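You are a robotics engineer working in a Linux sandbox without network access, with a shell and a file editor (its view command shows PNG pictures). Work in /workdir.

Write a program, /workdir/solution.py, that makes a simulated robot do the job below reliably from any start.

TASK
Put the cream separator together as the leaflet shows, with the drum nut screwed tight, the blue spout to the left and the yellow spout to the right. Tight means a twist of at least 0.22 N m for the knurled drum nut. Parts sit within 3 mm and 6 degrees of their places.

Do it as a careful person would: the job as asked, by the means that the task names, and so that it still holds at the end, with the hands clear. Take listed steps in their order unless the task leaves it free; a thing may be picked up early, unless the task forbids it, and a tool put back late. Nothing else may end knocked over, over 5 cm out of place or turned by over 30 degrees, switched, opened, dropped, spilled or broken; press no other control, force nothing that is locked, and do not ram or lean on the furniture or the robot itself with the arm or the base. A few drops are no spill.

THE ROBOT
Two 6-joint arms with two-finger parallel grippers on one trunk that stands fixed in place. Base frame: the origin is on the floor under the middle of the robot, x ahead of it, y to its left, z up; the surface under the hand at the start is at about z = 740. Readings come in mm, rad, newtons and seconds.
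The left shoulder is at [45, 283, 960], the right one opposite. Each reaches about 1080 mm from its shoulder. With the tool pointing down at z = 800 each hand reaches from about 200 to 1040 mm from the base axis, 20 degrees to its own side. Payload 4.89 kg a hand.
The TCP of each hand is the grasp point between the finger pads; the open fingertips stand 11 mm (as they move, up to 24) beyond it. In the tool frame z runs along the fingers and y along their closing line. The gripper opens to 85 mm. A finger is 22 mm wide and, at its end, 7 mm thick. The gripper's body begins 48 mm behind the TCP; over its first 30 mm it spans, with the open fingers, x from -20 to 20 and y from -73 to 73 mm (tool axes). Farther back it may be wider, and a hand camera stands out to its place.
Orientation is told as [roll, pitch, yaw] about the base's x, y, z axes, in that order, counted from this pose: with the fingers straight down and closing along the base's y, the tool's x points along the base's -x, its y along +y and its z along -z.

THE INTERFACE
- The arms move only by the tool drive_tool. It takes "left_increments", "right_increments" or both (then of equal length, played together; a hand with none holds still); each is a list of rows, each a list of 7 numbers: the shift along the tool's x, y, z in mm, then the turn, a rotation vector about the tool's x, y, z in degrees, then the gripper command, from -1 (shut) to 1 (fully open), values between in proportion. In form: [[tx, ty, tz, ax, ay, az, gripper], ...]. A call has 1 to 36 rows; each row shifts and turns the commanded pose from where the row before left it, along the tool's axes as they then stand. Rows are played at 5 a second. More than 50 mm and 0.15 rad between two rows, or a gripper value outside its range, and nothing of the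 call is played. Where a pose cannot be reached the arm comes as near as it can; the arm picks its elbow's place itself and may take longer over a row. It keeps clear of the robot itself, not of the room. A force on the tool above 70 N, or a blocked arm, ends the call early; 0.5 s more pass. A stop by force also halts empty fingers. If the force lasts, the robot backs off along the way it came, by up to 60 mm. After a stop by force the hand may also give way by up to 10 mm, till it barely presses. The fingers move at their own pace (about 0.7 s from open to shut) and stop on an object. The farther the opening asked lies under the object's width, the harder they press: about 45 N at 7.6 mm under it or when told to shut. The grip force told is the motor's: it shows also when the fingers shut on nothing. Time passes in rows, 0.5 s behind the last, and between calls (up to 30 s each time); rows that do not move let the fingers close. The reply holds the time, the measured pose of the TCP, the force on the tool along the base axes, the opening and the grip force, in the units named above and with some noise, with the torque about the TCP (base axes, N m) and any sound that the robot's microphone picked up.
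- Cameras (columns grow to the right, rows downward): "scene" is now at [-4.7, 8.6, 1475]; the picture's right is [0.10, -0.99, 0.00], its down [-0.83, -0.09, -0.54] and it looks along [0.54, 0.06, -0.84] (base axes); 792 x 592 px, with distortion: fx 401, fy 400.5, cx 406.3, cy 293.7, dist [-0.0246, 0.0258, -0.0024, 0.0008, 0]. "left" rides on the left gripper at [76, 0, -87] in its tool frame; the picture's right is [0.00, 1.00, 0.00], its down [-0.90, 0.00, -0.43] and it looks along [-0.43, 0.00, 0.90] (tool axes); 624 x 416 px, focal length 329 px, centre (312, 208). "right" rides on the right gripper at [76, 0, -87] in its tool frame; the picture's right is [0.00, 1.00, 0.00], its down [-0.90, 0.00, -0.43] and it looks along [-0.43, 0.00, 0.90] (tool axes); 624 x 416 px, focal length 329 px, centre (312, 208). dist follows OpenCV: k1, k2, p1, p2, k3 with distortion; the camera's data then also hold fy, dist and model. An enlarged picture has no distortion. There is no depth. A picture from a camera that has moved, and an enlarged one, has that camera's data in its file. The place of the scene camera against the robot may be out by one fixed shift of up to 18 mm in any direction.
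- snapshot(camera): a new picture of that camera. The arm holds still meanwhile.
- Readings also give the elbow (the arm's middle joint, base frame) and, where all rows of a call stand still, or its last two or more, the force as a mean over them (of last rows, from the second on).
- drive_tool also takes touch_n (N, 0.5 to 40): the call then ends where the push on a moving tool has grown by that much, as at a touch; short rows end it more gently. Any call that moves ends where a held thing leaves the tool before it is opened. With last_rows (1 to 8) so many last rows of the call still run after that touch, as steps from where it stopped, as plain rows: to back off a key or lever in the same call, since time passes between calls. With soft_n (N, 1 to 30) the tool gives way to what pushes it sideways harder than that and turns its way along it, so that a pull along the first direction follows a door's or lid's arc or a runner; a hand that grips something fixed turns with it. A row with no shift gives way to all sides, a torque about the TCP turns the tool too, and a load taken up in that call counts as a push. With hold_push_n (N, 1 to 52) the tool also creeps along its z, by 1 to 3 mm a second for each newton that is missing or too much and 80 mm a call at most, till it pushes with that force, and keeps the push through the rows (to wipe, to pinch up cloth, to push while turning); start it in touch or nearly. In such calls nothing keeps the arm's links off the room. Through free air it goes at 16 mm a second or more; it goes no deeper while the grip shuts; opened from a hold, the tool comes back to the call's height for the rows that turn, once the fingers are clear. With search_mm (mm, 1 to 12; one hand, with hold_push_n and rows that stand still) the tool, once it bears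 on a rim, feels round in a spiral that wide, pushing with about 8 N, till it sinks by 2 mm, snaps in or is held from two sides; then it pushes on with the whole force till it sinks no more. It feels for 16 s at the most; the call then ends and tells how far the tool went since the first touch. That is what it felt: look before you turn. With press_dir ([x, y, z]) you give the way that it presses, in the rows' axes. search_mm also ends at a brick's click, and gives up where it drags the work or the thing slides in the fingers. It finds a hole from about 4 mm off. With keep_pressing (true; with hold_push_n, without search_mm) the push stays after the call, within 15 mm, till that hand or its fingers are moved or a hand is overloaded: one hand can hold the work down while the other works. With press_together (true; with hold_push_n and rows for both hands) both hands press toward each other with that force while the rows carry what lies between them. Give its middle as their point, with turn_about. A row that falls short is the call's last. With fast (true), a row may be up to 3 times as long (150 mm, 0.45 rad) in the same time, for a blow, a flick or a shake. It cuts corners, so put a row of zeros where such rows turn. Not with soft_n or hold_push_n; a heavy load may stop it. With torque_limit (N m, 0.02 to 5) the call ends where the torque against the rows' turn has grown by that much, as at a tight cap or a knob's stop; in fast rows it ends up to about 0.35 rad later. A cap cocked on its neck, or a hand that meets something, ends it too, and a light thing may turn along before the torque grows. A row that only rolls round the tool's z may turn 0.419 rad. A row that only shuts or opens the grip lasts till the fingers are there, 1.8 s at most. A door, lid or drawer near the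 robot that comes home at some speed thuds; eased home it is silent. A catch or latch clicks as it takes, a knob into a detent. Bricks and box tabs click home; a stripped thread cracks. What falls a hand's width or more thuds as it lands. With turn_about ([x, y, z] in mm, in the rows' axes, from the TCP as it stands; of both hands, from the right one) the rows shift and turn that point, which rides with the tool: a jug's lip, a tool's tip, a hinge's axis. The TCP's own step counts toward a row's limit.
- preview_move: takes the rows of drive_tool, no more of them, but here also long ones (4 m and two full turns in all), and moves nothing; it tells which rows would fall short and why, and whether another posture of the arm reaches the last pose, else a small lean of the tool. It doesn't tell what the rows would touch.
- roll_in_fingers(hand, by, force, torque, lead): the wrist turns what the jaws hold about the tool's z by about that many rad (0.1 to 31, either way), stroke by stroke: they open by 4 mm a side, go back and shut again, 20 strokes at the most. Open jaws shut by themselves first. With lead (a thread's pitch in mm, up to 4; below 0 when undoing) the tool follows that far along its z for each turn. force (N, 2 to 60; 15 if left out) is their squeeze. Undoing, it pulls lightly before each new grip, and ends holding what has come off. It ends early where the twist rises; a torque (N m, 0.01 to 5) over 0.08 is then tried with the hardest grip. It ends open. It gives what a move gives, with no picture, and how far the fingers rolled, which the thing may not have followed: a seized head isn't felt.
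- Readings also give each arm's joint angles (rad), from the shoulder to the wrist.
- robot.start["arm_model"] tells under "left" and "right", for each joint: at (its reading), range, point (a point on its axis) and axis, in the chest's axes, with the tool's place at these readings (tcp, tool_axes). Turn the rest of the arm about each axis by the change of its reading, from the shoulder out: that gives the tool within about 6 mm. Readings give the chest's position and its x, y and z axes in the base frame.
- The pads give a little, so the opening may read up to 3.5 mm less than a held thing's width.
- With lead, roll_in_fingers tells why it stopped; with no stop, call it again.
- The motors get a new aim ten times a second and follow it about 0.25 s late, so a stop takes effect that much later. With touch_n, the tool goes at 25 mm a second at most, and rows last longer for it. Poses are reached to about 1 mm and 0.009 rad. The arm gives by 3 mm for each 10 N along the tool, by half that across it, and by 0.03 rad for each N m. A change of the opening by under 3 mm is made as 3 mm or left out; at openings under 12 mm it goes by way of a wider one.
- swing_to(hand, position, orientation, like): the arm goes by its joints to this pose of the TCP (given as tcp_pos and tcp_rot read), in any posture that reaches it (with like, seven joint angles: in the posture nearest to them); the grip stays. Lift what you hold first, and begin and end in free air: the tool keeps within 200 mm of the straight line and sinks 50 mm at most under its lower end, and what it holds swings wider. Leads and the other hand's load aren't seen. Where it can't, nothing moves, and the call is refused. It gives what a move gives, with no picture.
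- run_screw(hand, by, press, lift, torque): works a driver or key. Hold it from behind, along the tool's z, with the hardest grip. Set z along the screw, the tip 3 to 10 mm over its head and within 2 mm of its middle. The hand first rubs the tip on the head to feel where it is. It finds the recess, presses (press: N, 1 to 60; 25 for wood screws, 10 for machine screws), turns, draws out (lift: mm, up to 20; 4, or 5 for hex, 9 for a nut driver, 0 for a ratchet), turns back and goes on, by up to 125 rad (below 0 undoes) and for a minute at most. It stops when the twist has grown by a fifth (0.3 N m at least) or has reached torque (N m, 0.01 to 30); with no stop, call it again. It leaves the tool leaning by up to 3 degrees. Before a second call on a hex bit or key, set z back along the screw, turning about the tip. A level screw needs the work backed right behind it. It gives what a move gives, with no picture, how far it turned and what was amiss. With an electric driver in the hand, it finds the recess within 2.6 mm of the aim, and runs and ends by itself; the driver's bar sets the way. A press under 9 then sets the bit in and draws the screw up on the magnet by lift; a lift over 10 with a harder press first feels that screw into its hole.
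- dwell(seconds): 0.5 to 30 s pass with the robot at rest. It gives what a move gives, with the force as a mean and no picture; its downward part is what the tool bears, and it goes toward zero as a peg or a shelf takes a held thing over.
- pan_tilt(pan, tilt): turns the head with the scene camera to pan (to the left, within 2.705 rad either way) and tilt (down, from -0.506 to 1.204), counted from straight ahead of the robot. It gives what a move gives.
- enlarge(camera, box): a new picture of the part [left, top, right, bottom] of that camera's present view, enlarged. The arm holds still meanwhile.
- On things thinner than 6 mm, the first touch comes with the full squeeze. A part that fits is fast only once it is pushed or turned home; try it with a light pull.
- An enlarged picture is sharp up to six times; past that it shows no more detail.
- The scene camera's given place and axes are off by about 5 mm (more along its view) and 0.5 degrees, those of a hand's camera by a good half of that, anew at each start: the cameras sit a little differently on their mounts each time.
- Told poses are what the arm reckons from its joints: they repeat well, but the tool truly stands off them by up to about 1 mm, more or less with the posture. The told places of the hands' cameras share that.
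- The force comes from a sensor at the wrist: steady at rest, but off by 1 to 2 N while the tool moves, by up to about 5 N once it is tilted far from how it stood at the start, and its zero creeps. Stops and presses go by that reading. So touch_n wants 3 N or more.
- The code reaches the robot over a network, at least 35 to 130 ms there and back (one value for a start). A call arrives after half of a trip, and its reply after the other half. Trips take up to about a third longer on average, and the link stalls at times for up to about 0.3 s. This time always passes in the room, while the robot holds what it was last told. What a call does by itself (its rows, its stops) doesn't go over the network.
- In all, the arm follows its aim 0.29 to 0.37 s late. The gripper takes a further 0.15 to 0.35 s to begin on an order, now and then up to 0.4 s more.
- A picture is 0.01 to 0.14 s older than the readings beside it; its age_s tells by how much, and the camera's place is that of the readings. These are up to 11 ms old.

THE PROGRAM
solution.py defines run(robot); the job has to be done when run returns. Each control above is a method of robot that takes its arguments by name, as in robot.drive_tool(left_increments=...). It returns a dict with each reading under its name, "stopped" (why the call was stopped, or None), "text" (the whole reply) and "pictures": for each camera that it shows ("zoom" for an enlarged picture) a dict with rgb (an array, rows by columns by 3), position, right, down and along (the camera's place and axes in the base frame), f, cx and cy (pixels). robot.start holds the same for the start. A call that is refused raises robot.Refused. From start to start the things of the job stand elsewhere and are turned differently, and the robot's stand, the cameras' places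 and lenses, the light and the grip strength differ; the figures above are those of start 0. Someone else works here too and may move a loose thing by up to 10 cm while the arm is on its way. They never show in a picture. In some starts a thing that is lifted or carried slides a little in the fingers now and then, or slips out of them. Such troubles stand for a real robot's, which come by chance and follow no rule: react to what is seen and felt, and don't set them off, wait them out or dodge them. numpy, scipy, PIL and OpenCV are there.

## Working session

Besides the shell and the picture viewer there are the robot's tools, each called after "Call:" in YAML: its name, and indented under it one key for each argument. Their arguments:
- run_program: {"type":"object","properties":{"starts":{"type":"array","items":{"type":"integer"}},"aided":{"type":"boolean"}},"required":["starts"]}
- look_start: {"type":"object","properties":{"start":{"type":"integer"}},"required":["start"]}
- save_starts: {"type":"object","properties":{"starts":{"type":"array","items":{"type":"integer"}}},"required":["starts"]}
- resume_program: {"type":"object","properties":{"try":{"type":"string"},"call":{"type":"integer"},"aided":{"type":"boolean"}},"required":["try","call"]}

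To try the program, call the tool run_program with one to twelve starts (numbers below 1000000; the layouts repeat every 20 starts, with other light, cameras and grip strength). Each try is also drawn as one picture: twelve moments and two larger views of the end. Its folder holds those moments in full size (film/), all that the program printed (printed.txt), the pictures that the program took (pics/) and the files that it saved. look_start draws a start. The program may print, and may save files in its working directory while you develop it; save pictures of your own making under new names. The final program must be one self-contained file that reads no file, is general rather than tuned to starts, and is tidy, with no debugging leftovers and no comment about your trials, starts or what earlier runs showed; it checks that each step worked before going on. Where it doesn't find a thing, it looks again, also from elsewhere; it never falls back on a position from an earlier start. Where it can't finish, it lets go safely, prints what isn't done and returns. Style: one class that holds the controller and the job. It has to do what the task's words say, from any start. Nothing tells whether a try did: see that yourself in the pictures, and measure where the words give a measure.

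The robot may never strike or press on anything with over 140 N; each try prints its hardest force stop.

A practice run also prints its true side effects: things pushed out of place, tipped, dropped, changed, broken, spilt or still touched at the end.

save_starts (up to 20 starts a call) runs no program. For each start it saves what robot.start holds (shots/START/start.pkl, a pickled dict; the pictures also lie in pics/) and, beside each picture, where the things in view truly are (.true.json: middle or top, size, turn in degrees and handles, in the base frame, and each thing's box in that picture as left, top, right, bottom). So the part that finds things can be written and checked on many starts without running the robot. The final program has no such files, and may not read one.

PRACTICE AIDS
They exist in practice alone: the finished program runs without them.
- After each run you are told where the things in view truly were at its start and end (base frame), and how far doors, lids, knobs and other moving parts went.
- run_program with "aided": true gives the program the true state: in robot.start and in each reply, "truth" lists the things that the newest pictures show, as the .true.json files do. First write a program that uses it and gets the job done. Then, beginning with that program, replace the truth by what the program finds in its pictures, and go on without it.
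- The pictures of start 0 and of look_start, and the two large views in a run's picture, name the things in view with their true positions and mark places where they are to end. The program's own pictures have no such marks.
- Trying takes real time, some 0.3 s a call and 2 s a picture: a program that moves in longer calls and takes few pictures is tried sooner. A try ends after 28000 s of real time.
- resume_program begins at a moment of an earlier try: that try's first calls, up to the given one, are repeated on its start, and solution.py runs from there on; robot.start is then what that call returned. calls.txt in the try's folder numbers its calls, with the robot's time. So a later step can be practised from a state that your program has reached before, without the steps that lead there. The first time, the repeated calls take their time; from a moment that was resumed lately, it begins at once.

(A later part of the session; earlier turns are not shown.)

```bash
cd /workdir && wc -l src/*.py && cat dev/build.sh && ls runs | tail -20
```

```text
  145 src/a_head.py
  197 src/b_motion.py
  191 src/c_vision.py
  151 src/d_scene.py
  506 src/e_job.py
 1190 total
#!/bin/bash
# build.sh final | dev [state.pkl]
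cd /workdir
cat src/a_head.py src/b_motion.py <(echo) src/c_vision.py src/d_scene.py src/e_job.py > solution.py
if [ "$1" = dev ]; then
  cat dev/trace.py >> solution.py
  if [ -n "$2" ]; then echo "RESUME='$(base64 -w0 $2)'" >> solution.py; else echo "RESUME=None" >> solution.py; fi
fi
python3 -m py_compile solution.py && wc -l solution.py
001_start0
003_start0
004_start0
005_start0
006_start0
007_start0
008_start0
009_start0
010_start0
011_start2
011_start8
012_start102
012_start107
012_start108
013_start108
014_start0
015_start0
016_start0
017_start0
```

```bash
cd /workdir && cat src/a_head.py src/b_motion.py
```

```text
"""Assembles a cream separator with two arms, guided by the hand cameras and by touch.

Every part is a body of revolution. Its pose is the middle of its foot (pos) and a rotation (rot)
whose z is the part's axis and whose x points along its tube, notches or lugs. Lengths are in mm,
angles in degrees.
"""
from itertools import product
from types import SimpleNamespace as Record

import cv2
import numpy as np
from scipy.ndimage import gaussian_filter, gaussian_filter1d, label, maximum_filter
from scipy.optimize import least_squares
from scipy.spatial.transform import Rotation

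TABLE = 740.0
UP = np.array([0.0, 0.0, 1.0])
LEVEL = np.eye(3)
TOOL_DOWN = np.diag([-1.0, 1.0, -1.0])
CAMERA_PLACE = np.array([76.0, 0.0, -86.5])
CAMERA_AXES = np.array([[0, 1, 0], [-0.9026, 0, -0.4305], [-0.4305, 0, 0.9026]]).T
PICTURE = np.array([624, 416])
SIDE = {'left': 1, 'right': -1}

# Colours against the table's, as logarithms (brightness, red over green, blue over green),
# and how far each may stray.
COLOURS = {
    'white': ((0.6, 0.07, 0.12), (0.22, 0.12, 0.15)),
    'paper': ((0.5, 0.1, 0.08), (0.2, 0.13, 0.17)),
    'dark': ((-0.8, 0.05, 0.12), (0.35, 0.15, 0.2)),
    'steel': ((0.1, 0.08, 0.05), (0.6, 0.16, 0.25)),
    'blue': ((-0.55, -0.45, 0.55), (0.4, 0.2, 0.2)),
    'yellow': ((-0.2, 0.3, -1.1), (0.45, 0.15, 0.4)),
    'brass': ((0.2, 0.25, -0.6), (0.5, 0.2, 0.5)),
    'orange': ((0.1, 0.65, -0.5), (0.4, 0.2, 0.3)),
    'red': ((0.0, 0.8, -0.05), (0.4, 0.2, 0.2)),
    'green': ((-0.6, -0.6, -0.2), (0.4, 0.17, 0.17)),
}

# body: the outline of the half section as (radius, height). rings: its edges that a picture shows.
# tints: rings of known colour. bar: (radius, height, half width) along the tube, lugs or notches.
# rests: the heights over the table at which it may lie. plain: how well its rings match in a good
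# picture. The most distinct parts come first.
PARTS = {
    'motor': Record(
        body=[(0, 0), (77, 0), (77, 22), (63.7, 72), (63.7, 104), (61.3, 104), (61.3, 66),
              (48.7, 66), (48.7, 74), (0, 74)],
        rings=[(63.5, 104), (61.3, 104), (48.5, 74)], tints=[(30, 74, 'dark')],
        bar=[(43, 80, 3.3), (44.5, 80, 3.3), (46, 80, 3.3)], rests=[0], plain=0.85),
    'bowl': Record(
        body=[(0, 0), (25, 0), (25, 7), (65, 22), (85, 50), (91, 82), (87.5, 82), (82, 50),
              (63, 25), (25, 10), (10.7, 10), (10.7, 26.5), (8.6, 26.5), (8.6, 3), (0, 3)],
        rings=[(91.1, 82), (87.6, 82), (10.8, 26.5), (8.5, 26.5)], tints=[(63, 25, 'steel')],
        bar=[], rests=[0], plain=0.85),
    'blue spout': Record(
        body=[(0, 0), (61, 0), (63.7, 6), (63.7, 52), (61.4, 52), (61.4, 30), (45, 35),
              (26.7, 74), (24.1, 74), (24.1, 5), (0, 5)],
        rings=[(63.5, 52), (61.4, 52), (26.8, 74), (24.2, 74)], tints=[(36, 54, 'blue')],
        bar=[(85, 35.5, 8.6), (100, 33, 7.9), (113, 31, 7.3)], rests=[0], plain=0.85),
    'yellow spout': Record(
        body=[(0, 0), (61, 0), (63.7, 6), (63.7, 32), (61.4, 32), (61.4, 10), (45, 15),
              (26.7, 46), (24.1, 46), (24.1, 5), (0, 5)],
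        rings=[(63.5, 32), (61.4, 32), (26.8, 46), (24.2, 46)], tints=[(36, 31, 'yellow')],
        bar=[(85, 16.5, 8.6), (100, 14, 7.9), (113, 12, 7.3)], rests=[0], plain=0.85),
    'chamber': Record(
        body=[(0, 0), (61, 0), (64, 6), (64, 8), (28.5, 30), (28.5, 62), (26.7, 62), (26.7, 33),
              (0, 33)],
        rings=[(63.9, 7.5), (28.7, 62), (26.6, 62)], tints=[(46, 19.5, 'white')],
        bar=[], rests=[0], plain=0.85),
    'base': Record(
        body=[(0, 0), (47, 0), (47, 8), (32, 8), (32, 11), (14, 11), (12, 30), (12, 116),
              (9.3, 119), (0, 119)],
        rings=[(46.8, 8), (31.9, 11), (9.3, 119), (6.9, 119)], tints=[(40, 8, 'steel')],
        bar=[(43, 8, 4.2), (44.3, 8, 4.2), (45.6, 8, 4.2)], rests=[0], plain=0.75),
    'hood': Record(
        body=[(37, 0), (38.7, 0), (38.7, 51), (17, 80), (17, 91), (15.8, 92), (12.3, 92),
              (12.3, 80), (37, 50)],
        rings=[(15.9, 92), (12.3, 92), (38.6, 51), (38.7, 0.5)], tints=[(28, 66, 'steel')],
        bar=[], rests=[0], plain=0.65),
    'seal': Record(
        body=[(33.7, 0), (37.7, 0), (38.5, 1), (38.5, 5), (37.7, 6), (33.7, 6), (32.8, 5),
              (32.8, 1)],
        rings=[(38.5, 5), (32.8, 5), (38.5, 1), (32.8, 1), (37.7, 6), (33.7, 6)],
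        tints=[(35.7, 6, 'red')], bar=[], rests=[16, 0], plain=0.75),
    'float': Record(
        body=[(0, 0), (20, 0), (22, 2), (22, 12.4), (19.8, 14), (6.5, 14), (6.5, 23), (5.6, 24),
              (0, 24)],
        rings=[(21.8, 12), (21.8, 2), (19.8, 14), (5.5, 24)], tints=[(15, 14, 'orange')],
        bar=[], rests=[0], plain=0.85),
    'parting disc': Record(
        body=[(30, 0), (31, 0), (15.4, 21), (15.4, 30), (12.3, 30), (12.3, 21)],
        rings=[(15.4, 30), (12.3, 30), (30.8, 0.3)], tints=[(23, 11, 'green')],
        bar=[], rests=[0], plain=0.85),
    'disc': Record(
        body=[(28, 0), (29.3, 0), (15.4, 19), (15.4, 27), (12.3, 27), (12.3, 19)],
        rings=[(15.4, 27), (12.3, 27), (28.9, 0.3)], tints=[(22, 10.5, 'steel')],
        bar=[], rests=[0], plain=0.85),
    'nut': Record(
        body=[(11.4, 0), (18.5, 0), (18.5, 13), (17.9, 14), (11.4, 14)],
        rings=[(17.9, 14), (11.4, 14), (18.5, 0.7), (11.4, 0)], tints=[(15, 14, 'brass')],
        bar=[], rests=[0], plain=0.85),
    'stopper': Record(
        body=[(0, 0), (6.3, 0), (7.6, 2.5), (7.6, 17), (11, 17), (11, 20), (5.5, 24), (5.5, 80),
              (11, 82), (11, 98), (9.3, 100), (0, 100)],
        rings=[(10.9, 97.5), (10.9, 82.5), (10.8, 19.5), (7.6, 3)],
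        tints=[(6, 100, 'dark'), (8, 22.5, 'dark')], bar=[], rests=[6], plain=0.45),
}

# height: of the fingertips over the part's foot. wall: the radius of the wall that is pinched, or 0
# for a grip across the axis. width, opening, release: the fingers' gap on it, before and after.
# seat: the height of its foot in the finished separator. on: the part that centres it.
GRIPS = {
    'base': Record(height=84, wall=0, tilts=[0], width=24, opening=46, release=42,
                   seat=74, on='motor'),
    'seal': Record(height=0.6, wall=35.6, tilts=[-45], width=5.5, opening=17, release=13,
                   seat=82, on='base'),
    'disc': Record(height=20.5, wall=0, tilts=[0], width=30.5, opening=48, release=42,
                   seat=86.5, on='base'),
    'parting disc': Record(height=22.5, wall=0, tilts=[0], width=30.5, opening=48, release=42,
                           seat=135, on='base'),
    'hood': Record(height=82.5, wall=0, tilts=[0], width=34, opening=52, release=46,
                   seat=88, on='base'),
    'nut': Record(height=2, wall=0, tilts=[0], width=37.4, opening=54, release=54,
                  seat=180, on='base'),
    'blue spout': Record(height=39, wall=62.5, tilts=[0], width=4, opening=17, release=14,
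                         seat=98, on='motor'),
    'yellow spout': Record(height=19, wall=62.5, tilts=[0], width=4, opening=17, release=14,
                           seat=144, on='blue spout'),
    'chamber': Record(height=42, wall=0, tilts=[0, -15, 15], width=57.5, opening=74, release=70,
                      seat=170, on='yellow spout'),
    'float': Record(height=16, wall=0, tilts=[0, -12, 12], width=12.8, opening=28, release=17,
                    seat=201, on='chamber'),
    'bowl': Record(height=14, wall=0, tilts=[0], width=21, opening=38, release=34,
                   seat=224, on='chamber'),
    'stopper': Record(height=80, wall=0, tilts=[0], width=22, opening=42, release=38,
                      seat=233, on='bowl'),
}
DISC_PITCH = 8.0
NUT_TRAVEL = 6.0
NUT_TORQUE = 0.35
ORDER = ['base', 'seal'] + ['disc'] * 6 + ['parting disc', 'hood', 'nut', 'blue spout',
                                           'yellow spout', 'chamber', 'float', 'bowl', 'stopper']


class SeparatorJob:
    def __init__(self, robot):
        self.robot = robot
        self.state = robot.start
        self.aim = {hand: self.pose(hand) for hand in SIDE}
        self.opening = {hand: 85.0 for hand in SIDE}
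        self.offsets = {hand: np.zeros(6) for hand in SIDE}
        self.cloth = {}
        self.sections = {}
        self.loose = []
        self.stack = []
        self.leaflet = []
        self.board = []
        self.hand = None
        self.load = None
        self.taken = None
        self.tight = False

    # ------------------------------------------------------------------ moving

    def call(self, control, **arguments):
        reply = getattr(self.robot, control)(**arguments)
        if 'left_tcp_pos' in reply:
            self.state = reply
        return reply

    def pose(self, hand):
        rot = Rotation.from_euler('xyz', self.state[hand + '_tcp_rot']).as_matrix() @ TOOL_DOWN
        return np.array(self.state[hand + '_tcp_pos'], float), rot

    @staticmethod
    def yaw(rot):
        return np.degrees(np.arctan2(-rot[0, 1], rot[1, 1]))

    def path(self, start, goals, pace):
        """Poses at most a row apart through the goals; the wrist never turns through the back."""
        poses = []
        for goal in goals:
            yaws = self.yaw(start[1]), self.yaw(goal[1])
            first, last = self.turn('z', -yaws[0]) @ start[1], self.turn('z', -yaws[1]) @ goal[1]
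            swing = Rotation.from_matrix(first.T @ last).as_rotvec()
            angle = np.radians(abs(yaws[1] - yaws[0])) + np.linalg.norm(swing)
            count = int(np.ceil(max(np.linalg.norm(goal[0] - start[0]) / pace, angle / 0.145, 0.5)))
            for share in np.arange(1, count + 1) / count:
                rot = self.turn('z', np.interp(share, (0, 1), yaws)) @ first
                poses.append((start[0] + share * (goal[0] - start[0]),
                              rot @ Rotation.from_rotvec(share * swing).as_matrix()))
            start = goal
        return poses

    def rows(self, hand, start, poses):
        rows = []
        for pos, rot in poses:
            spin = np.degrees(Rotation.from_matrix(start[1].T @ rot).as_rotvec())
            row = np.r_[(pos - start[0]) @ start[1], spin, self.opening[hand] / 42.5 - 1]
            rows.append(row.tolist())
            start = pos, rot
        return rows

    def drive(self, paths, **options):
        """Plays poses for one or both hands. Tells why it stopped early, or None."""
        length = max(map(len, paths.values()))
        paths = {hand: poses + poses[-1:] * (length - len(poses)) for hand, poses in paths.items()}
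        for first in range(0, length, 36):
            pieces = {hand: poses[first:first + 36] for hand, poses in paths.items()}
            rows = {hand + '_increments': self.rows(hand, self.aim[hand], poses)
                    for hand, poses in pieces.items()}
            stopped = self.call('drive_tool', **rows, **options)['stopped']
            for hand, poses in pieces.items():
                self.aim[hand] = self.pose(hand) if stopped or 'soft_n' in options else poses[-1]
            if stopped:
                return stopped
        return None

    def move(self, goals, pace=45):
        """Moves hands through free air: goals holds a list of poses for each."""
        paths = {hand: self.path(self.aim[hand], poses, pace) + poses[-1:]
                 for hand, poses in goals.items()}
        stopped = self.drive(paths)
        if stopped:
            raise RuntimeError(stopped)
        for hand in goals:
            # The aim is known only by reckoning, so it is drawn toward the readings.
            (aim, aim_rot), (pos, rot) = self.aim[hand], self.pose(hand)
            if np.linalg.norm(pos - aim) > 8:
                self.aim[hand] = pos, rot
                raise RuntimeError(f'the {hand} arm fell short')
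            error = Rotation.from_matrix(rot @ aim_rot.T).as_rotvec()
            self.aim[hand] = (aim + 0.4 * (pos - aim),
                              Rotation.from_rotvec(0.4 * error).as_matrix() @ aim_rot)

    def feel(self, hand, pos, rot, gentle=0.0, **options):
        """Moves until it gets there or touches something; the last stretch (mm) goes gently."""
        way = pos - self.aim[hand][0]
        near = pos - way * min(gentle / max(np.linalg.norm(way), 1e-6), 1), rot
        poses = self.path(self.aim[hand], [near], 5) + self.path(near, [(pos, rot)], 2)
        return self.drive({hand: poses}, touch_n=6, **options)

    def grip(self, hand, opening):
        self.opening[hand] = opening
        self.drive({hand: [self.aim[hand]]})
        return self.state[hand + '_width']

    def reachable(self, hand, goals):
        start, poses = self.aim[hand], []
        for goal in goals:
            leg = self.path(start, [goal], 60)
            poses += leg[::-1][::6][::-1]
            start = goal
        rows = self.rows(hand, self.aim[hand], poses)
        return 'every row is in reach' in self.call('preview_move', **{hand + '_increments': rows})

    # ------------------------------------------------------------------ keeping clear

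    def solids(self, thing):
        """A part as upright cylinders: x, y, radius, bottom, top."""
        body = PARTS[thing.name].body
        corners = [(r, z) for r, z in body if not any(q >= r and h > z or q > r and h >= z
                                                      for q, h in body)]
        x, y, foot = thing.pos
        solids = [(x, y, r, foot, foot + z) for r, z in corners]
        if 'spout' in thing.name:
            for radius, height, _ in PARTS[thing.name].bar:
                x, y, z = thing.pos + thing.rot @ [radius, 0, height]
                solids.append((x, y, 11, z - 10, z + 10))
        return solids

    def obstacles(self, but=None, stack=True):
        things = [t for t in self.loose + (self.stack if stack else []) if t is not but]
        board = [] if but is not None and but.name in ('seal', 'stopper') else self.board
        solids = [solid for thing in things for solid in self.solids(thing)]
        return np.array(solids + self.leaflet + board).reshape(-1, 5)

    def hand_solids(self, hand, pos, rot, opening):
        """The gripper, its camera and the arm's wrist as upright cylinders."""
        gap, tip = opening / 2, self.tip(opening)
        balls = [(x, side * y, z, r) for side in (1, -1) for x, y, z, r in (
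            (-6, gap + 4, tip - 6, 6), (6, gap + 4, tip - 6, 6), (0, gap + 5, tip - 26, 12),
            (0, gap + 16, tip - 52, 17), (0, 44 + gap / 4, -68, 18))]
        balls += [(0, 0, -88, 40), (0, 0, -150, 44), (0, 0, -242, 60), (60, 0, -105, 15),
                  (85, 0, -97, 20), (-48, 0, -102, 24)]
        balls = np.array(balls)
        centres = pos + balls[:, :3] @ rot.T
        wrist = pos - 242 * rot[:, 2]
        out = wrist[:2] - [60, 420 * SIDE[hand]]
        bearing = np.arctan2(out[1], out[0]) + SIDE[hand] * np.arcsin(134 / max(np.hypot(*out), 135))
        across = np.array([-np.sin(bearing), np.cos(bearing), 0])
        inward = np.cross(across, rot[:, 2])
        joint = wrist + 100 * inward / np.linalg.norm(inward)
        centres = np.vstack([centres, joint, joint + 127 * SIDE[hand] * across])
        radii = np.r_[balls[:, 3], 60, 60]
        return np.c_[centres[:, :2], radii, centres[:, 2] - radii, centres[:, 2] + radii]

    def clearance(self, hand, poses, opening, obstacles, held=None):
        """The least gap (mm) between obstacles and a hand, with what it holds, at these poses."""
        moving = [self.hand_solids(hand, pos, rot, opening) for pos, rot in poses]
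        if held is not None:
            moving += [self.solids(self.carried(held, pose)) for pose in poses]
        a, b = np.vstack(moving)[:, None], obstacles[None]
        beside = np.hypot(a[..., 0] - b[..., 0], a[..., 1] - b[..., 1]) - a[..., 2] - b[..., 2]
        over = np.maximum(a[..., 3] - b[..., 4], b[..., 3] - a[..., 4])
        return np.maximum(beside, over).min(initial=1000)

    @staticmethod
    def carried(held, pose):
        """Where a part that is held (its pose in the tool frame) is at a pose of the tool."""
        return Record(name=held.name, pos=pose[0] + pose[1] @ held.pos, rot=pose[1] @ held.rot)

    @staticmethod
    def in_tool(thing, pose):
        return Record(name=thing.name, pos=(thing.pos - pose[0]) @ pose[1], rot=pose[1].T @ thing.rot)

    def route(self, hand, start, goal, held=None):
        """The lowest way over everything between two poses."""
        obstacles = self.obstacles()
        opening = max(self.opening[hand], self.state[hand + '_width'])
        for height in np.arange(min(start[0][2], goal[0][2]), 1300, 12):
            ends = [(np.r_[pos[:2], max(pos[2], height)], rot) for pos, rot in (start, goal)]
            if self.clearance(hand, self.path(ends[0], ends, 20), opening, obstacles, held) > 14:
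                break
        way = [end for end, own in zip(ends, (start, goal)) if end[0][2] > own[0][2]]
        return way + [goal]

    def travel(self, hand, pos, rot, opening=None):
        if opening is not None:
            self.opening[hand] = opening
        self.move({hand: self.route(hand, self.aim[hand], (pos, rot))})

    def park(self, hand):
        pos = np.array([430.0, 430 * SIDE[hand], 1090])
        if np.linalg.norm(self.aim[hand][0] - pos) > 20:
            self.travel(hand, pos, self.tool(), 85)

    def use(self, hand):
        """Takes the other hand out of the way."""
        self.park('right' if hand == 'left' else 'left')
        self.hand = hand
```

```bash
cd /workdir && cat src/c_vision.py
```

```text
    # ------------------------------------------------------------------ geometry

    @staticmethod
    def turn(axis, angle):
        return Rotation.from_euler(axis, angle, degrees=True).as_matrix()

    @staticmethod
    def wrap(angle, period=360):
        return (angle + period / 2) % period - period / 2

    @staticmethod
    def heading(rot):
        return np.degrees(np.arctan2(rot[1, 0], rot[0, 0]))

    @staticmethod
    def lean(rot):
        return np.degrees(np.arccos(np.clip(rot[2, 2], -1, 1)))

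    @staticmethod
    def circle(radius, height, angles):
        """Points round a part's axis; the arguments broadcast against each other."""
        radius, height, angles = np.broadcast_arrays(radius, height, np.radians(angles))
        return np.stack([radius * np.cos(angles), radius * np.sin(angles), height], -1)

    @staticmethod
    def tip(width):
        """How far the fingertips stand beyond the TCP at an opening."""
        return np.sqrt(57.5 ** 2 - (width / 2 - 5.5) ** 2) - 33

    def tool(self, yaw=0.0, tilt=0.0):
        """Orientation of a tool that points down; tilt leans the fingers away from the camera."""
        return self.turn('z', yaw) @ self.turn('y', -tilt) @ TOOL_DOWN

    def finger_boxes(self, width):
        """One finger as boxes (x, y and z ranges in the tool frame); the other mirrors it."""
        gap, tip = width / 2, self.tip(width)
        return [((-11, 11), (gap, gap + 7.5), (tip - 12, tip)),
                ((-11, 11), (gap, gap + 14), (tip - 38, tip - 12)),
                ((-14, 14), (gap + 3, gap + 32), (tip - 56, tip - 38)),
                ((-19, 19), (min(gap + 3, 14), 62 + gap / 4), (-85, tip - 56))]

    # ------------------------------------------------------------------ pictures

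    def make_view(self, hand, picture, tcp, width):
        """A picture with its camera's corrected place; what the fingers hide is blanked."""
        left, _, right = np.linalg.svd(np.array([picture[k] for k in ('right', 'down', 'along')]).T)
        tool = left @ right @ CAMERA_AXES.T
        view = Record(hand=hand, image=picture['rgb'].astype(np.float32), f=picture['f'],
                      centre=np.array([picture['cx'], picture['cy']]), tool=(tcp, tool))
        self.mount(view, self.offsets[hand])
        hidden = np.zeros(view.image.shape[:2], np.uint8)
        for box in self.finger_boxes(width):
            corners = np.stack(np.meshgrid(*box), -1).reshape(-1, 3)
            for side in (1, -1):
                outline = self.project(view, tcp + (corners * [1, side, 1]) @ tool.T)
                cv2.fillConvexPoly(hidden, cv2.convexHull(outline.astype(np.int32)), 1)
        margin = 1 + 2 * int(view.f / 160)
        view.image[cv2.dilate(hidden, np.ones((margin, margin), np.uint8)) > 0] = np.nan
        return view

    @staticmethod
    def mount(view, offset):
        """Corrects a view for how its camera sits on the hand (shift in mm, turn in mrad)."""
        tcp, tool = view.tool
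        view.origin = tcp + tool @ (CAMERA_PLACE + offset[:3])
        view.axes = tool @ CAMERA_AXES @ Rotation.from_rotvec(offset[3:] * 1e-3).as_matrix()

    @staticmethod
    def project(view, points):
        local = (points - view.origin) @ view.axes
        return local[..., :2] / np.maximum(local[..., 2:], 5) * view.f + view.centre

    def sample(self, view, points, image=None):
        """Colours at a 2-D array of points; NaN where the view doesn't show them."""
        pixels = (self.project(view, points) - 0.5).astype(np.float32)
        return cv2.remap(view.image if image is None else image, pixels, None, cv2.INTER_LINEAR,
                         borderValue=(np.nan,) * 3)

    def exposed(self, name, points, eye):
        """Which points of a part its own body doesn't hide from an eye; all in the part's frame."""
        if name not in self.sections:
            section = np.zeros((520, 400), np.uint8)
            cv2.fillPoly(section, [np.int32(np.array(PARTS[name].body) * 4)], 1)
            self.sections[name] = cv2.erode(section, np.ones((3, 3), np.uint8)) > 0
        rays = eye - points
        rays /= np.linalg.norm(rays, axis=-1, keepdims=True)
        path = points[..., None, :] + rays[..., None, :] * np.arange(1.5, 130)[:, None]
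        radius = np.clip(np.hypot(path[..., 0], path[..., 1]) * 4, 0, 399).astype(int)
        height = np.clip(path[..., 2] * 4, -1, 519).astype(int)
        return ~self.sections[name][height, radius].any(-1)

    # ------------------------------------------------------------------ finding parts

    def candidates(self, name, view, pos, rot, reach, step, count=1):
        """The places in the plane of a part's foot where its rings match a picture best."""
        scale = view.f / np.linalg.norm(pos - view.origin)
        image = cv2.GaussianBlur(view.image, (0, 0), max(0.4 * step * scale, 0.5))
        half = int(reach / step)
        match = seen = 0
        for height in {z for _, z in PARTS[name].rings}:
            radii = [r / step for r, z in PARTS[name].rings if z == height]
            rim = int(max(radii)) + 2
            line = np.arange(-half - rim, half + rim + 1) * step
            plane = np.stack(np.broadcast_arrays(line[None], line[:, None], height), -1)
            patch = self.sample(view, pos + plane @ rot.T, image)
            gy, gx = np.gradient(patch, axis=(0, 1))
            xx, yy, xy = (gx * gx).sum(-1), (gy * gy).sum(-1), (gx * gy).sum(-1)
            power = xx + yy + 40
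            y, x = np.mgrid[-rim:rim + 1, -rim:rim + 1]
            ring = sum(np.clip(1 - abs(np.hypot(x, y) - r), 0, 1) / (2 * np.pi * r) for r in radii)
            twice = 2 * np.arctan2(y, x)
            along, across, valid = (
                cv2.filter2D(np.nan_to_num(field).astype(np.float32), -1,
                             (ring * kernel).astype(np.float32))[rim:-rim, rim:-rim]
                for field, kernel in (((xx - yy) / power, np.cos(twice)),
                                      (2 * xy / power, np.sin(twice)), (np.isfinite(power), 1)))
            match, seen = match + along + across, seen + valid
        match = match / np.maximum(seen, 0.6 * len(PARTS[name].rings)) / PARTS[name].plain
        rows, columns = np.nonzero(match == maximum_filter(match, int(15 / step)))
        best = np.argsort(-match[rows, columns])[:count]
        return [(match[i, j], pos + rot @ [(j - half) * step, (i - half) * step, 0])
                for i, j in zip(rows[best], columns[best])]

    def edges(self, name, view, pos, rot, window):
        """The edges in a picture that lie within a window (mm) of a part's rings."""
        rings = np.array(PARTS[name].rings)
        angles = np.arange(0, 360, 3.0)
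        points = self.circle(rings[:, :1], rings[:, 1:], angles)
        pixels = self.project(view, pos + points @ rot.T)
        tangent = np.roll(pixels, -1, 1) - np.roll(pixels, 1, 1)
        normal = tangent[..., ::-1] * [1, -1] / (np.linalg.norm(tangent, axis=-1)[..., None] + 1e-9)
        scale = view.f / np.maximum((pos + points @ rot.T - view.origin) @ view.axes[:, 2], 5)
        pitch = np.maximum(window * scale, 1.2) / 10
        steps = np.arange(-16, 17)
        probes = pixels[:, :, None] + normal[:, :, None] * (pitch[..., None] * steps)[..., None]
        colours = cv2.remap(view.image, (probes - 0.5).astype(np.float32).reshape(-1, 33, 2), None,
                            cv2.INTER_LINEAR, borderValue=(np.nan,) * 3).reshape(-1, 120, 33, 3)
        slope = gaussian_filter(colours, (0, 0.7, 1.5, 0), order=(0, 0, 1, 0), truncate=3,
                                mode=('nearest', 'wrap', 'nearest', 'nearest'))[:, :, 5:-5]
        slope = np.linalg.norm(slope, axis=-1) / pitch[..., None]
        shown = np.isfinite(slope).all(-1) & self.exposed(name, points, (view.origin - pos) @ rot)
        slope = np.nan_to_num(slope)
        peaks = (slope[..., 1:-1] > slope[..., :-2]) & (slope[..., 1:-1] >= slope[..., 2:])
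        merit = peaks * np.sqrt(slope[..., 1:-1]) * np.exp(-(steps[6:-6] / 12) ** 2)
        best = merit.argmax(-1)[..., None]
        before, peak, after = (np.take_along_axis(slope, best + k, -1)[..., 0] for k in range(3))
        shift = best[..., 0] - 10 + (after - before) / (2 * (2 * peak - before - after) + 1e-9)
        found = shown & peaks.any(-1) & (peak > 1.5)
        return Record(view=view, points=points[found], normal=normal[found], scale=scale[found],
                      pixels=(pixels + normal * (pitch * shift)[..., None])[found],
                      weight=np.sqrt(peak / (peak + 8))[found], shown=shown.sum(), total=shown.size)

    def misfit(self, edges, pos, rot):
        """How far (mm) each edge lies from its ring."""
        gaps = self.project(edges.view, pos + edges.points @ rot.T) - edges.pixels
        return (gaps * edges.normal).sum(-1) / edges.scale

    def fit(self, name, view, pos, rot, play, frame=None):
        """Fits a part's rings to a picture.

        play: how far the pose may be off, as shifts along and turns about the axes of frame, a
        pose. The result's match is near 1 where the visible rings have edges right on them.
        """
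        play = np.array(play, float)
        pivot, axes = frame or (pos, LEVEL)

        def moved(change):
            change = change * play
            spin = Rotation.from_rotvec(np.radians(axes @ change[3:])).as_matrix()
            return pivot + spin @ (pos - pivot) + axes @ change[:3], spin @ rot

        def residuals(change):
            gaps = self.misfit(found, *moved(change)) * found.weight / (window / 6)
            return np.concatenate([np.sign(gaps) * np.sqrt(np.log1p(gaps ** 2)), 3 * change])

        fits = []
        for change in [np.zeros(6)] + [s * axis for axis in np.eye(6)[play > 1.2] for s in (1, -1)]:
            for window in (2.0, 1.2, 0.8):
                found = self.edges(name, view, *moved(change), window)
                change = least_squares(residuals, change, x_scale=1 / np.maximum(play, 0.1),
                                       max_nfev=15).x
            seen = Record(name=name)
            seen.pos, seen.rot = moved(change)
            found = self.edges(name, view, seen.pos, seen.rot, 1.2)
            hits = abs(self.misfit(found, seen.pos, seen.rot)) < 0.2 + 0.4 / found.scale
            seen.match = (found.weight @ hits / max(found.shown, found.total / 4) / PARTS[name].plain
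                          - 0.01 * change @ change)
            fits.append(seen)
            if seen.match > 0.85:
                break
        return max(fits, key=lambda seen: seen.match)
```

```bash
cd /workdir && cat src/d_scene.py
```

```text
    def tint_match(self, colours, hand, colour):
        """0 to 1: how much pixels look like a named colour."""
        ratio = np.log((colours + 5) / (self.cloth[hand] + 5))
        look = np.stack([ratio.mean(-1), ratio[..., 0] - ratio[..., 1],
                         ratio[..., 2] - ratio[..., 1]], -1)
        usual, spread = COLOURS[colour]
        return 1 / (1 + ((((look - usual) / spread) ** 2).sum(-1) / 6) ** 2)

    def likeness(self, name, view, pos, rot=LEVEL):
        """0 to 1: how well the colours in a picture go with a part at this pose."""
        shares = []
        for radius, height, colour in PARTS[name].tints:
            points = self.circle(radius, height, np.arange(0, 360, 10.0))
            colours = self.sample(view, (pos + points @ rot.T)[None])[0]
            shown = np.isfinite(colours[:, 0]) & self.exposed(name, points, (view.origin - pos) @ rot)
            if shown.sum() > 4:
                shares.append(np.median(self.tint_match(colours[shown], view.hand, colour)))
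        return np.mean(shares) if shares else 0.0

    def aligned(self, thing, view):
        """A part's rotation with its x along the tube, lugs or notches that a picture shows."""
        angles = np.arange(0, 360, 0.5)
        contrast = []
        for radius, height, half in PARTS[thing.name].bar:
            across = np.degrees(half * np.linspace(-1.9, 1.9, 20) / radius)
            points = self.circle(radius, height, angles[:, None] + across)
            colours = self.sample(view, thing.pos + points @ thing.rot.T)
            one = colours[:, 5:8].mean(1) - colours[:, 2:5].mean(1)
            other = colours[:, 12:15].mean(1) - colours[:, 15:18].mean(1)
            bar = np.sqrt(np.maximum((one * other).sum(-1), 0))
            if 'spout' in thing.name:
                bar *= self.tint_match(colours[:, 6:14].mean(1), view.hand, thing.name.split()[0])
            eye = (view.origin - thing.pos) @ thing.rot
            contrast.append(np.nan_to_num(bar) * self.exposed(thing.name, points[:, 10] + UP, eye))
        contrast = gaussian_filter1d(np.mean(contrast, 0), 1.5, mode='wrap')
        ends = [0] if 'spout' in thing.name else [0, 360]
        joint = sum(np.sqrt(np.roll(maximum_filter(contrast, 7, mode='wrap'), end)) for end in ends)
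        near = gaussian_filter1d(joint, 3, mode='wrap').argmax() + np.arange(-12, 13)
        peaks = [contrast[(near + end) % 720] for end in ends]
        if min(peak.max() for peak in peaks) < 6:
            return None
        peaks = [np.maximum(peak - 0.5 * peak.max(), 0) for peak in peaks]
        return thing.rot @ self.turn('z', np.mean([peak @ near / peak.sum() / 2 for peak in peaks]))

    def label_side(self, motor, views):
        """The motor's rotation with its y pointing away from the green label."""
        greens = []
        for middle in (-90, 90):
            points = self.circle(np.array([[75.5], [73], [70.5]]), np.array([[28], [38], [48]]),
                                 middle + np.arange(-20, 21, 2.0))
            shares = []
            for view in views:
                eye = (view.origin - motor.pos) @ motor.rot
                colours = self.sample(view, motor.pos + points @ motor.rot.T)
                shown = np.isfinite(colours[..., 0]) & self.exposed('motor', points, eye)
                shares += list(self.tint_match(colours[shown], view.hand, 'green'))
            greens.append(np.mean(shares) if len(shares) > 20 else 0.15)
        return motor.rot if greens[0] > greens[1] else motor.rot @ self.turn('z', 180)

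    @staticmethod
    def size(name):
        """A part's radius and height."""
        return np.max(PARTS[name].body, 0)

    def conflicts(self, name, pos, view, others):
        """Whether a part seen at pos would stand in another one or be hidden by it."""
        radius, height = self.size(name)
        top = pos + height * UP
        for other in others:
            other_radius, other_height = self.size(other.name)
            if np.linalg.norm((other.pos - pos)[:2]) < 0.7 * (radius + other_radius):
                return True
            rise = max(other.pos[2] + other_height - top[2], 0) / (view.origin[2] - top[2])
            sight = top + (view.origin - top) * np.linspace(0, rise, 20)[:, None]
            if np.linalg.norm((sight - other.pos)[:, :2], axis=1).min() < other_radius:
                return True
        return False

    def identify(self, views, names, known):
        """Finds the named parts on the table in survey pictures, away from the known things."""
        found = []
        for name in (name for name in PARTS if name in names):
            options = []
            for view in views:
                below = np.array([view.origin[0] + 30, view.origin[1], TABLE + PARTS[name].rests[0]])
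                for score, pos in self.candidates(name, view, below, LEVEL, 310, 1.5, 16):
                    options.append((score * self.likeness(name, view, pos), pos, view))
            ranked = []
            for score, pos, view in options:
                second = [s for s, p, v in options if v is not view and np.linalg.norm(p - pos) < 7]
                ranked.append((score + 0.25 * min(max(second, default=0), score), pos, view))
            for score, pos, view in sorted(ranked, key=lambda option: -option[0]):
                if score < 0.62 or sum(t.name == name for t in found) == names.count(name):
                    break
                if not self.conflicts(name, pos, view, known + found):
                    thing = Record(name=name, pos=pos, rot=LEVEL, match=score)
                    if 'spout' in name:
                        turned = [self.aligned(thing, v) for v in [view] + views]
                        thing.rot = next((rot for rot in turned if rot is not None), LEVEL)
                    found.append(thing)
        return found

    def trace_leaflet(self, views, things):
        """The leaflet, which leans back from its foot, as upright cylinders."""
        xs, ys = np.arange(560, 1000, 5.0), np.arange(-650, 750, 5.0)
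        plane = np.stack(np.broadcast_arrays(xs[:, None], ys[None], TABLE), -1)
        white, seen = np.ones(plane.shape[:2], bool), np.zeros(plane.shape[:2], bool)
        for view in views:
            colours = self.sample(view, plane)
            shown = np.isfinite(colours[..., 0])
            paper = np.uint8(self.tint_match(np.nan_to_num(colours), view.hand, 'paper') > 0.5)
            paper = cv2.morphologyEx(paper, cv2.MORPH_OPEN, np.ones((2, 2)))
            white &= ~shown | (cv2.morphologyEx(paper, cv2.MORPH_CLOSE, np.ones((9, 9))) > 0)
            seen |= shown
        for thing in things:
            reach = self.size(thing.name)[0] + 15
            seen &= np.linalg.norm(plane[..., :2] - thing.pos[:2], axis=-1) > reach
        patches, count = label(cv2.morphologyEx(np.uint8(white & seen), cv2.MORPH_OPEN,
                                                np.ones((5, 15))))
        if count == 0:
            return []
        sheet = patches == 1 + np.bincount(patches.ravel())[1:].argmax()
        columns = np.nonzero(sheet.any(0))[0]
        front = np.percentile(xs[sheet[:, columns].argmax(0)], 20)
        return [(front + back + 12, y, 16, TABLE, TABLE + min(3.5 * (back + 25), 270))
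                for y in ys[columns][::4] for back in (0, 20, 40, 60, 85)]

    def calibrate(self, views, pos):
        """Finds how a hand's camera sits, and the motor's place, from several views of the motor."""
        places = [self.candidates('motor', view, pos, LEVEL, 25, 0.8)[0][1] for view in views]
        state = np.r_[np.zeros(6), pos[:2]]

        def residuals(state):
            for view in views:
                self.mount(view, state[:6])
            gaps = [self.misfit(e, np.r_[state[6:], TABLE], LEVEL) * e.weight for e in found]
            return np.concatenate(gaps + [state[:6] * 0.1])

        for softness in (1.0, 0.3, 0.2):
            places = [self.fit('motor', view, place, LEVEL, (3, 3, 3, 0, 0, 0)).pos
                      for view, place in zip(views, places)]
            found = [self.edges('motor', v, place, LEVEL, 1.0) for v, place in zip(views, places)]
            state = least_squares(residuals, state, loss='soft_l1', f_scale=softness).x
            places = [np.r_[state[6:], TABLE]] * len(views)
        return state[:6], places[0], np.median(abs(residuals(state)))

    def table_colour(self, views):
        xs, ys = np.arange(290, 660, 5.0), np.arange(-450, 620, 5.0)
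        plane = np.stack(np.broadcast_arrays(xs[:, None], ys[None], TABLE), -1)
        return np.nanmedian([self.sample(view, plane) for view in views], (0, 1, 2))
```

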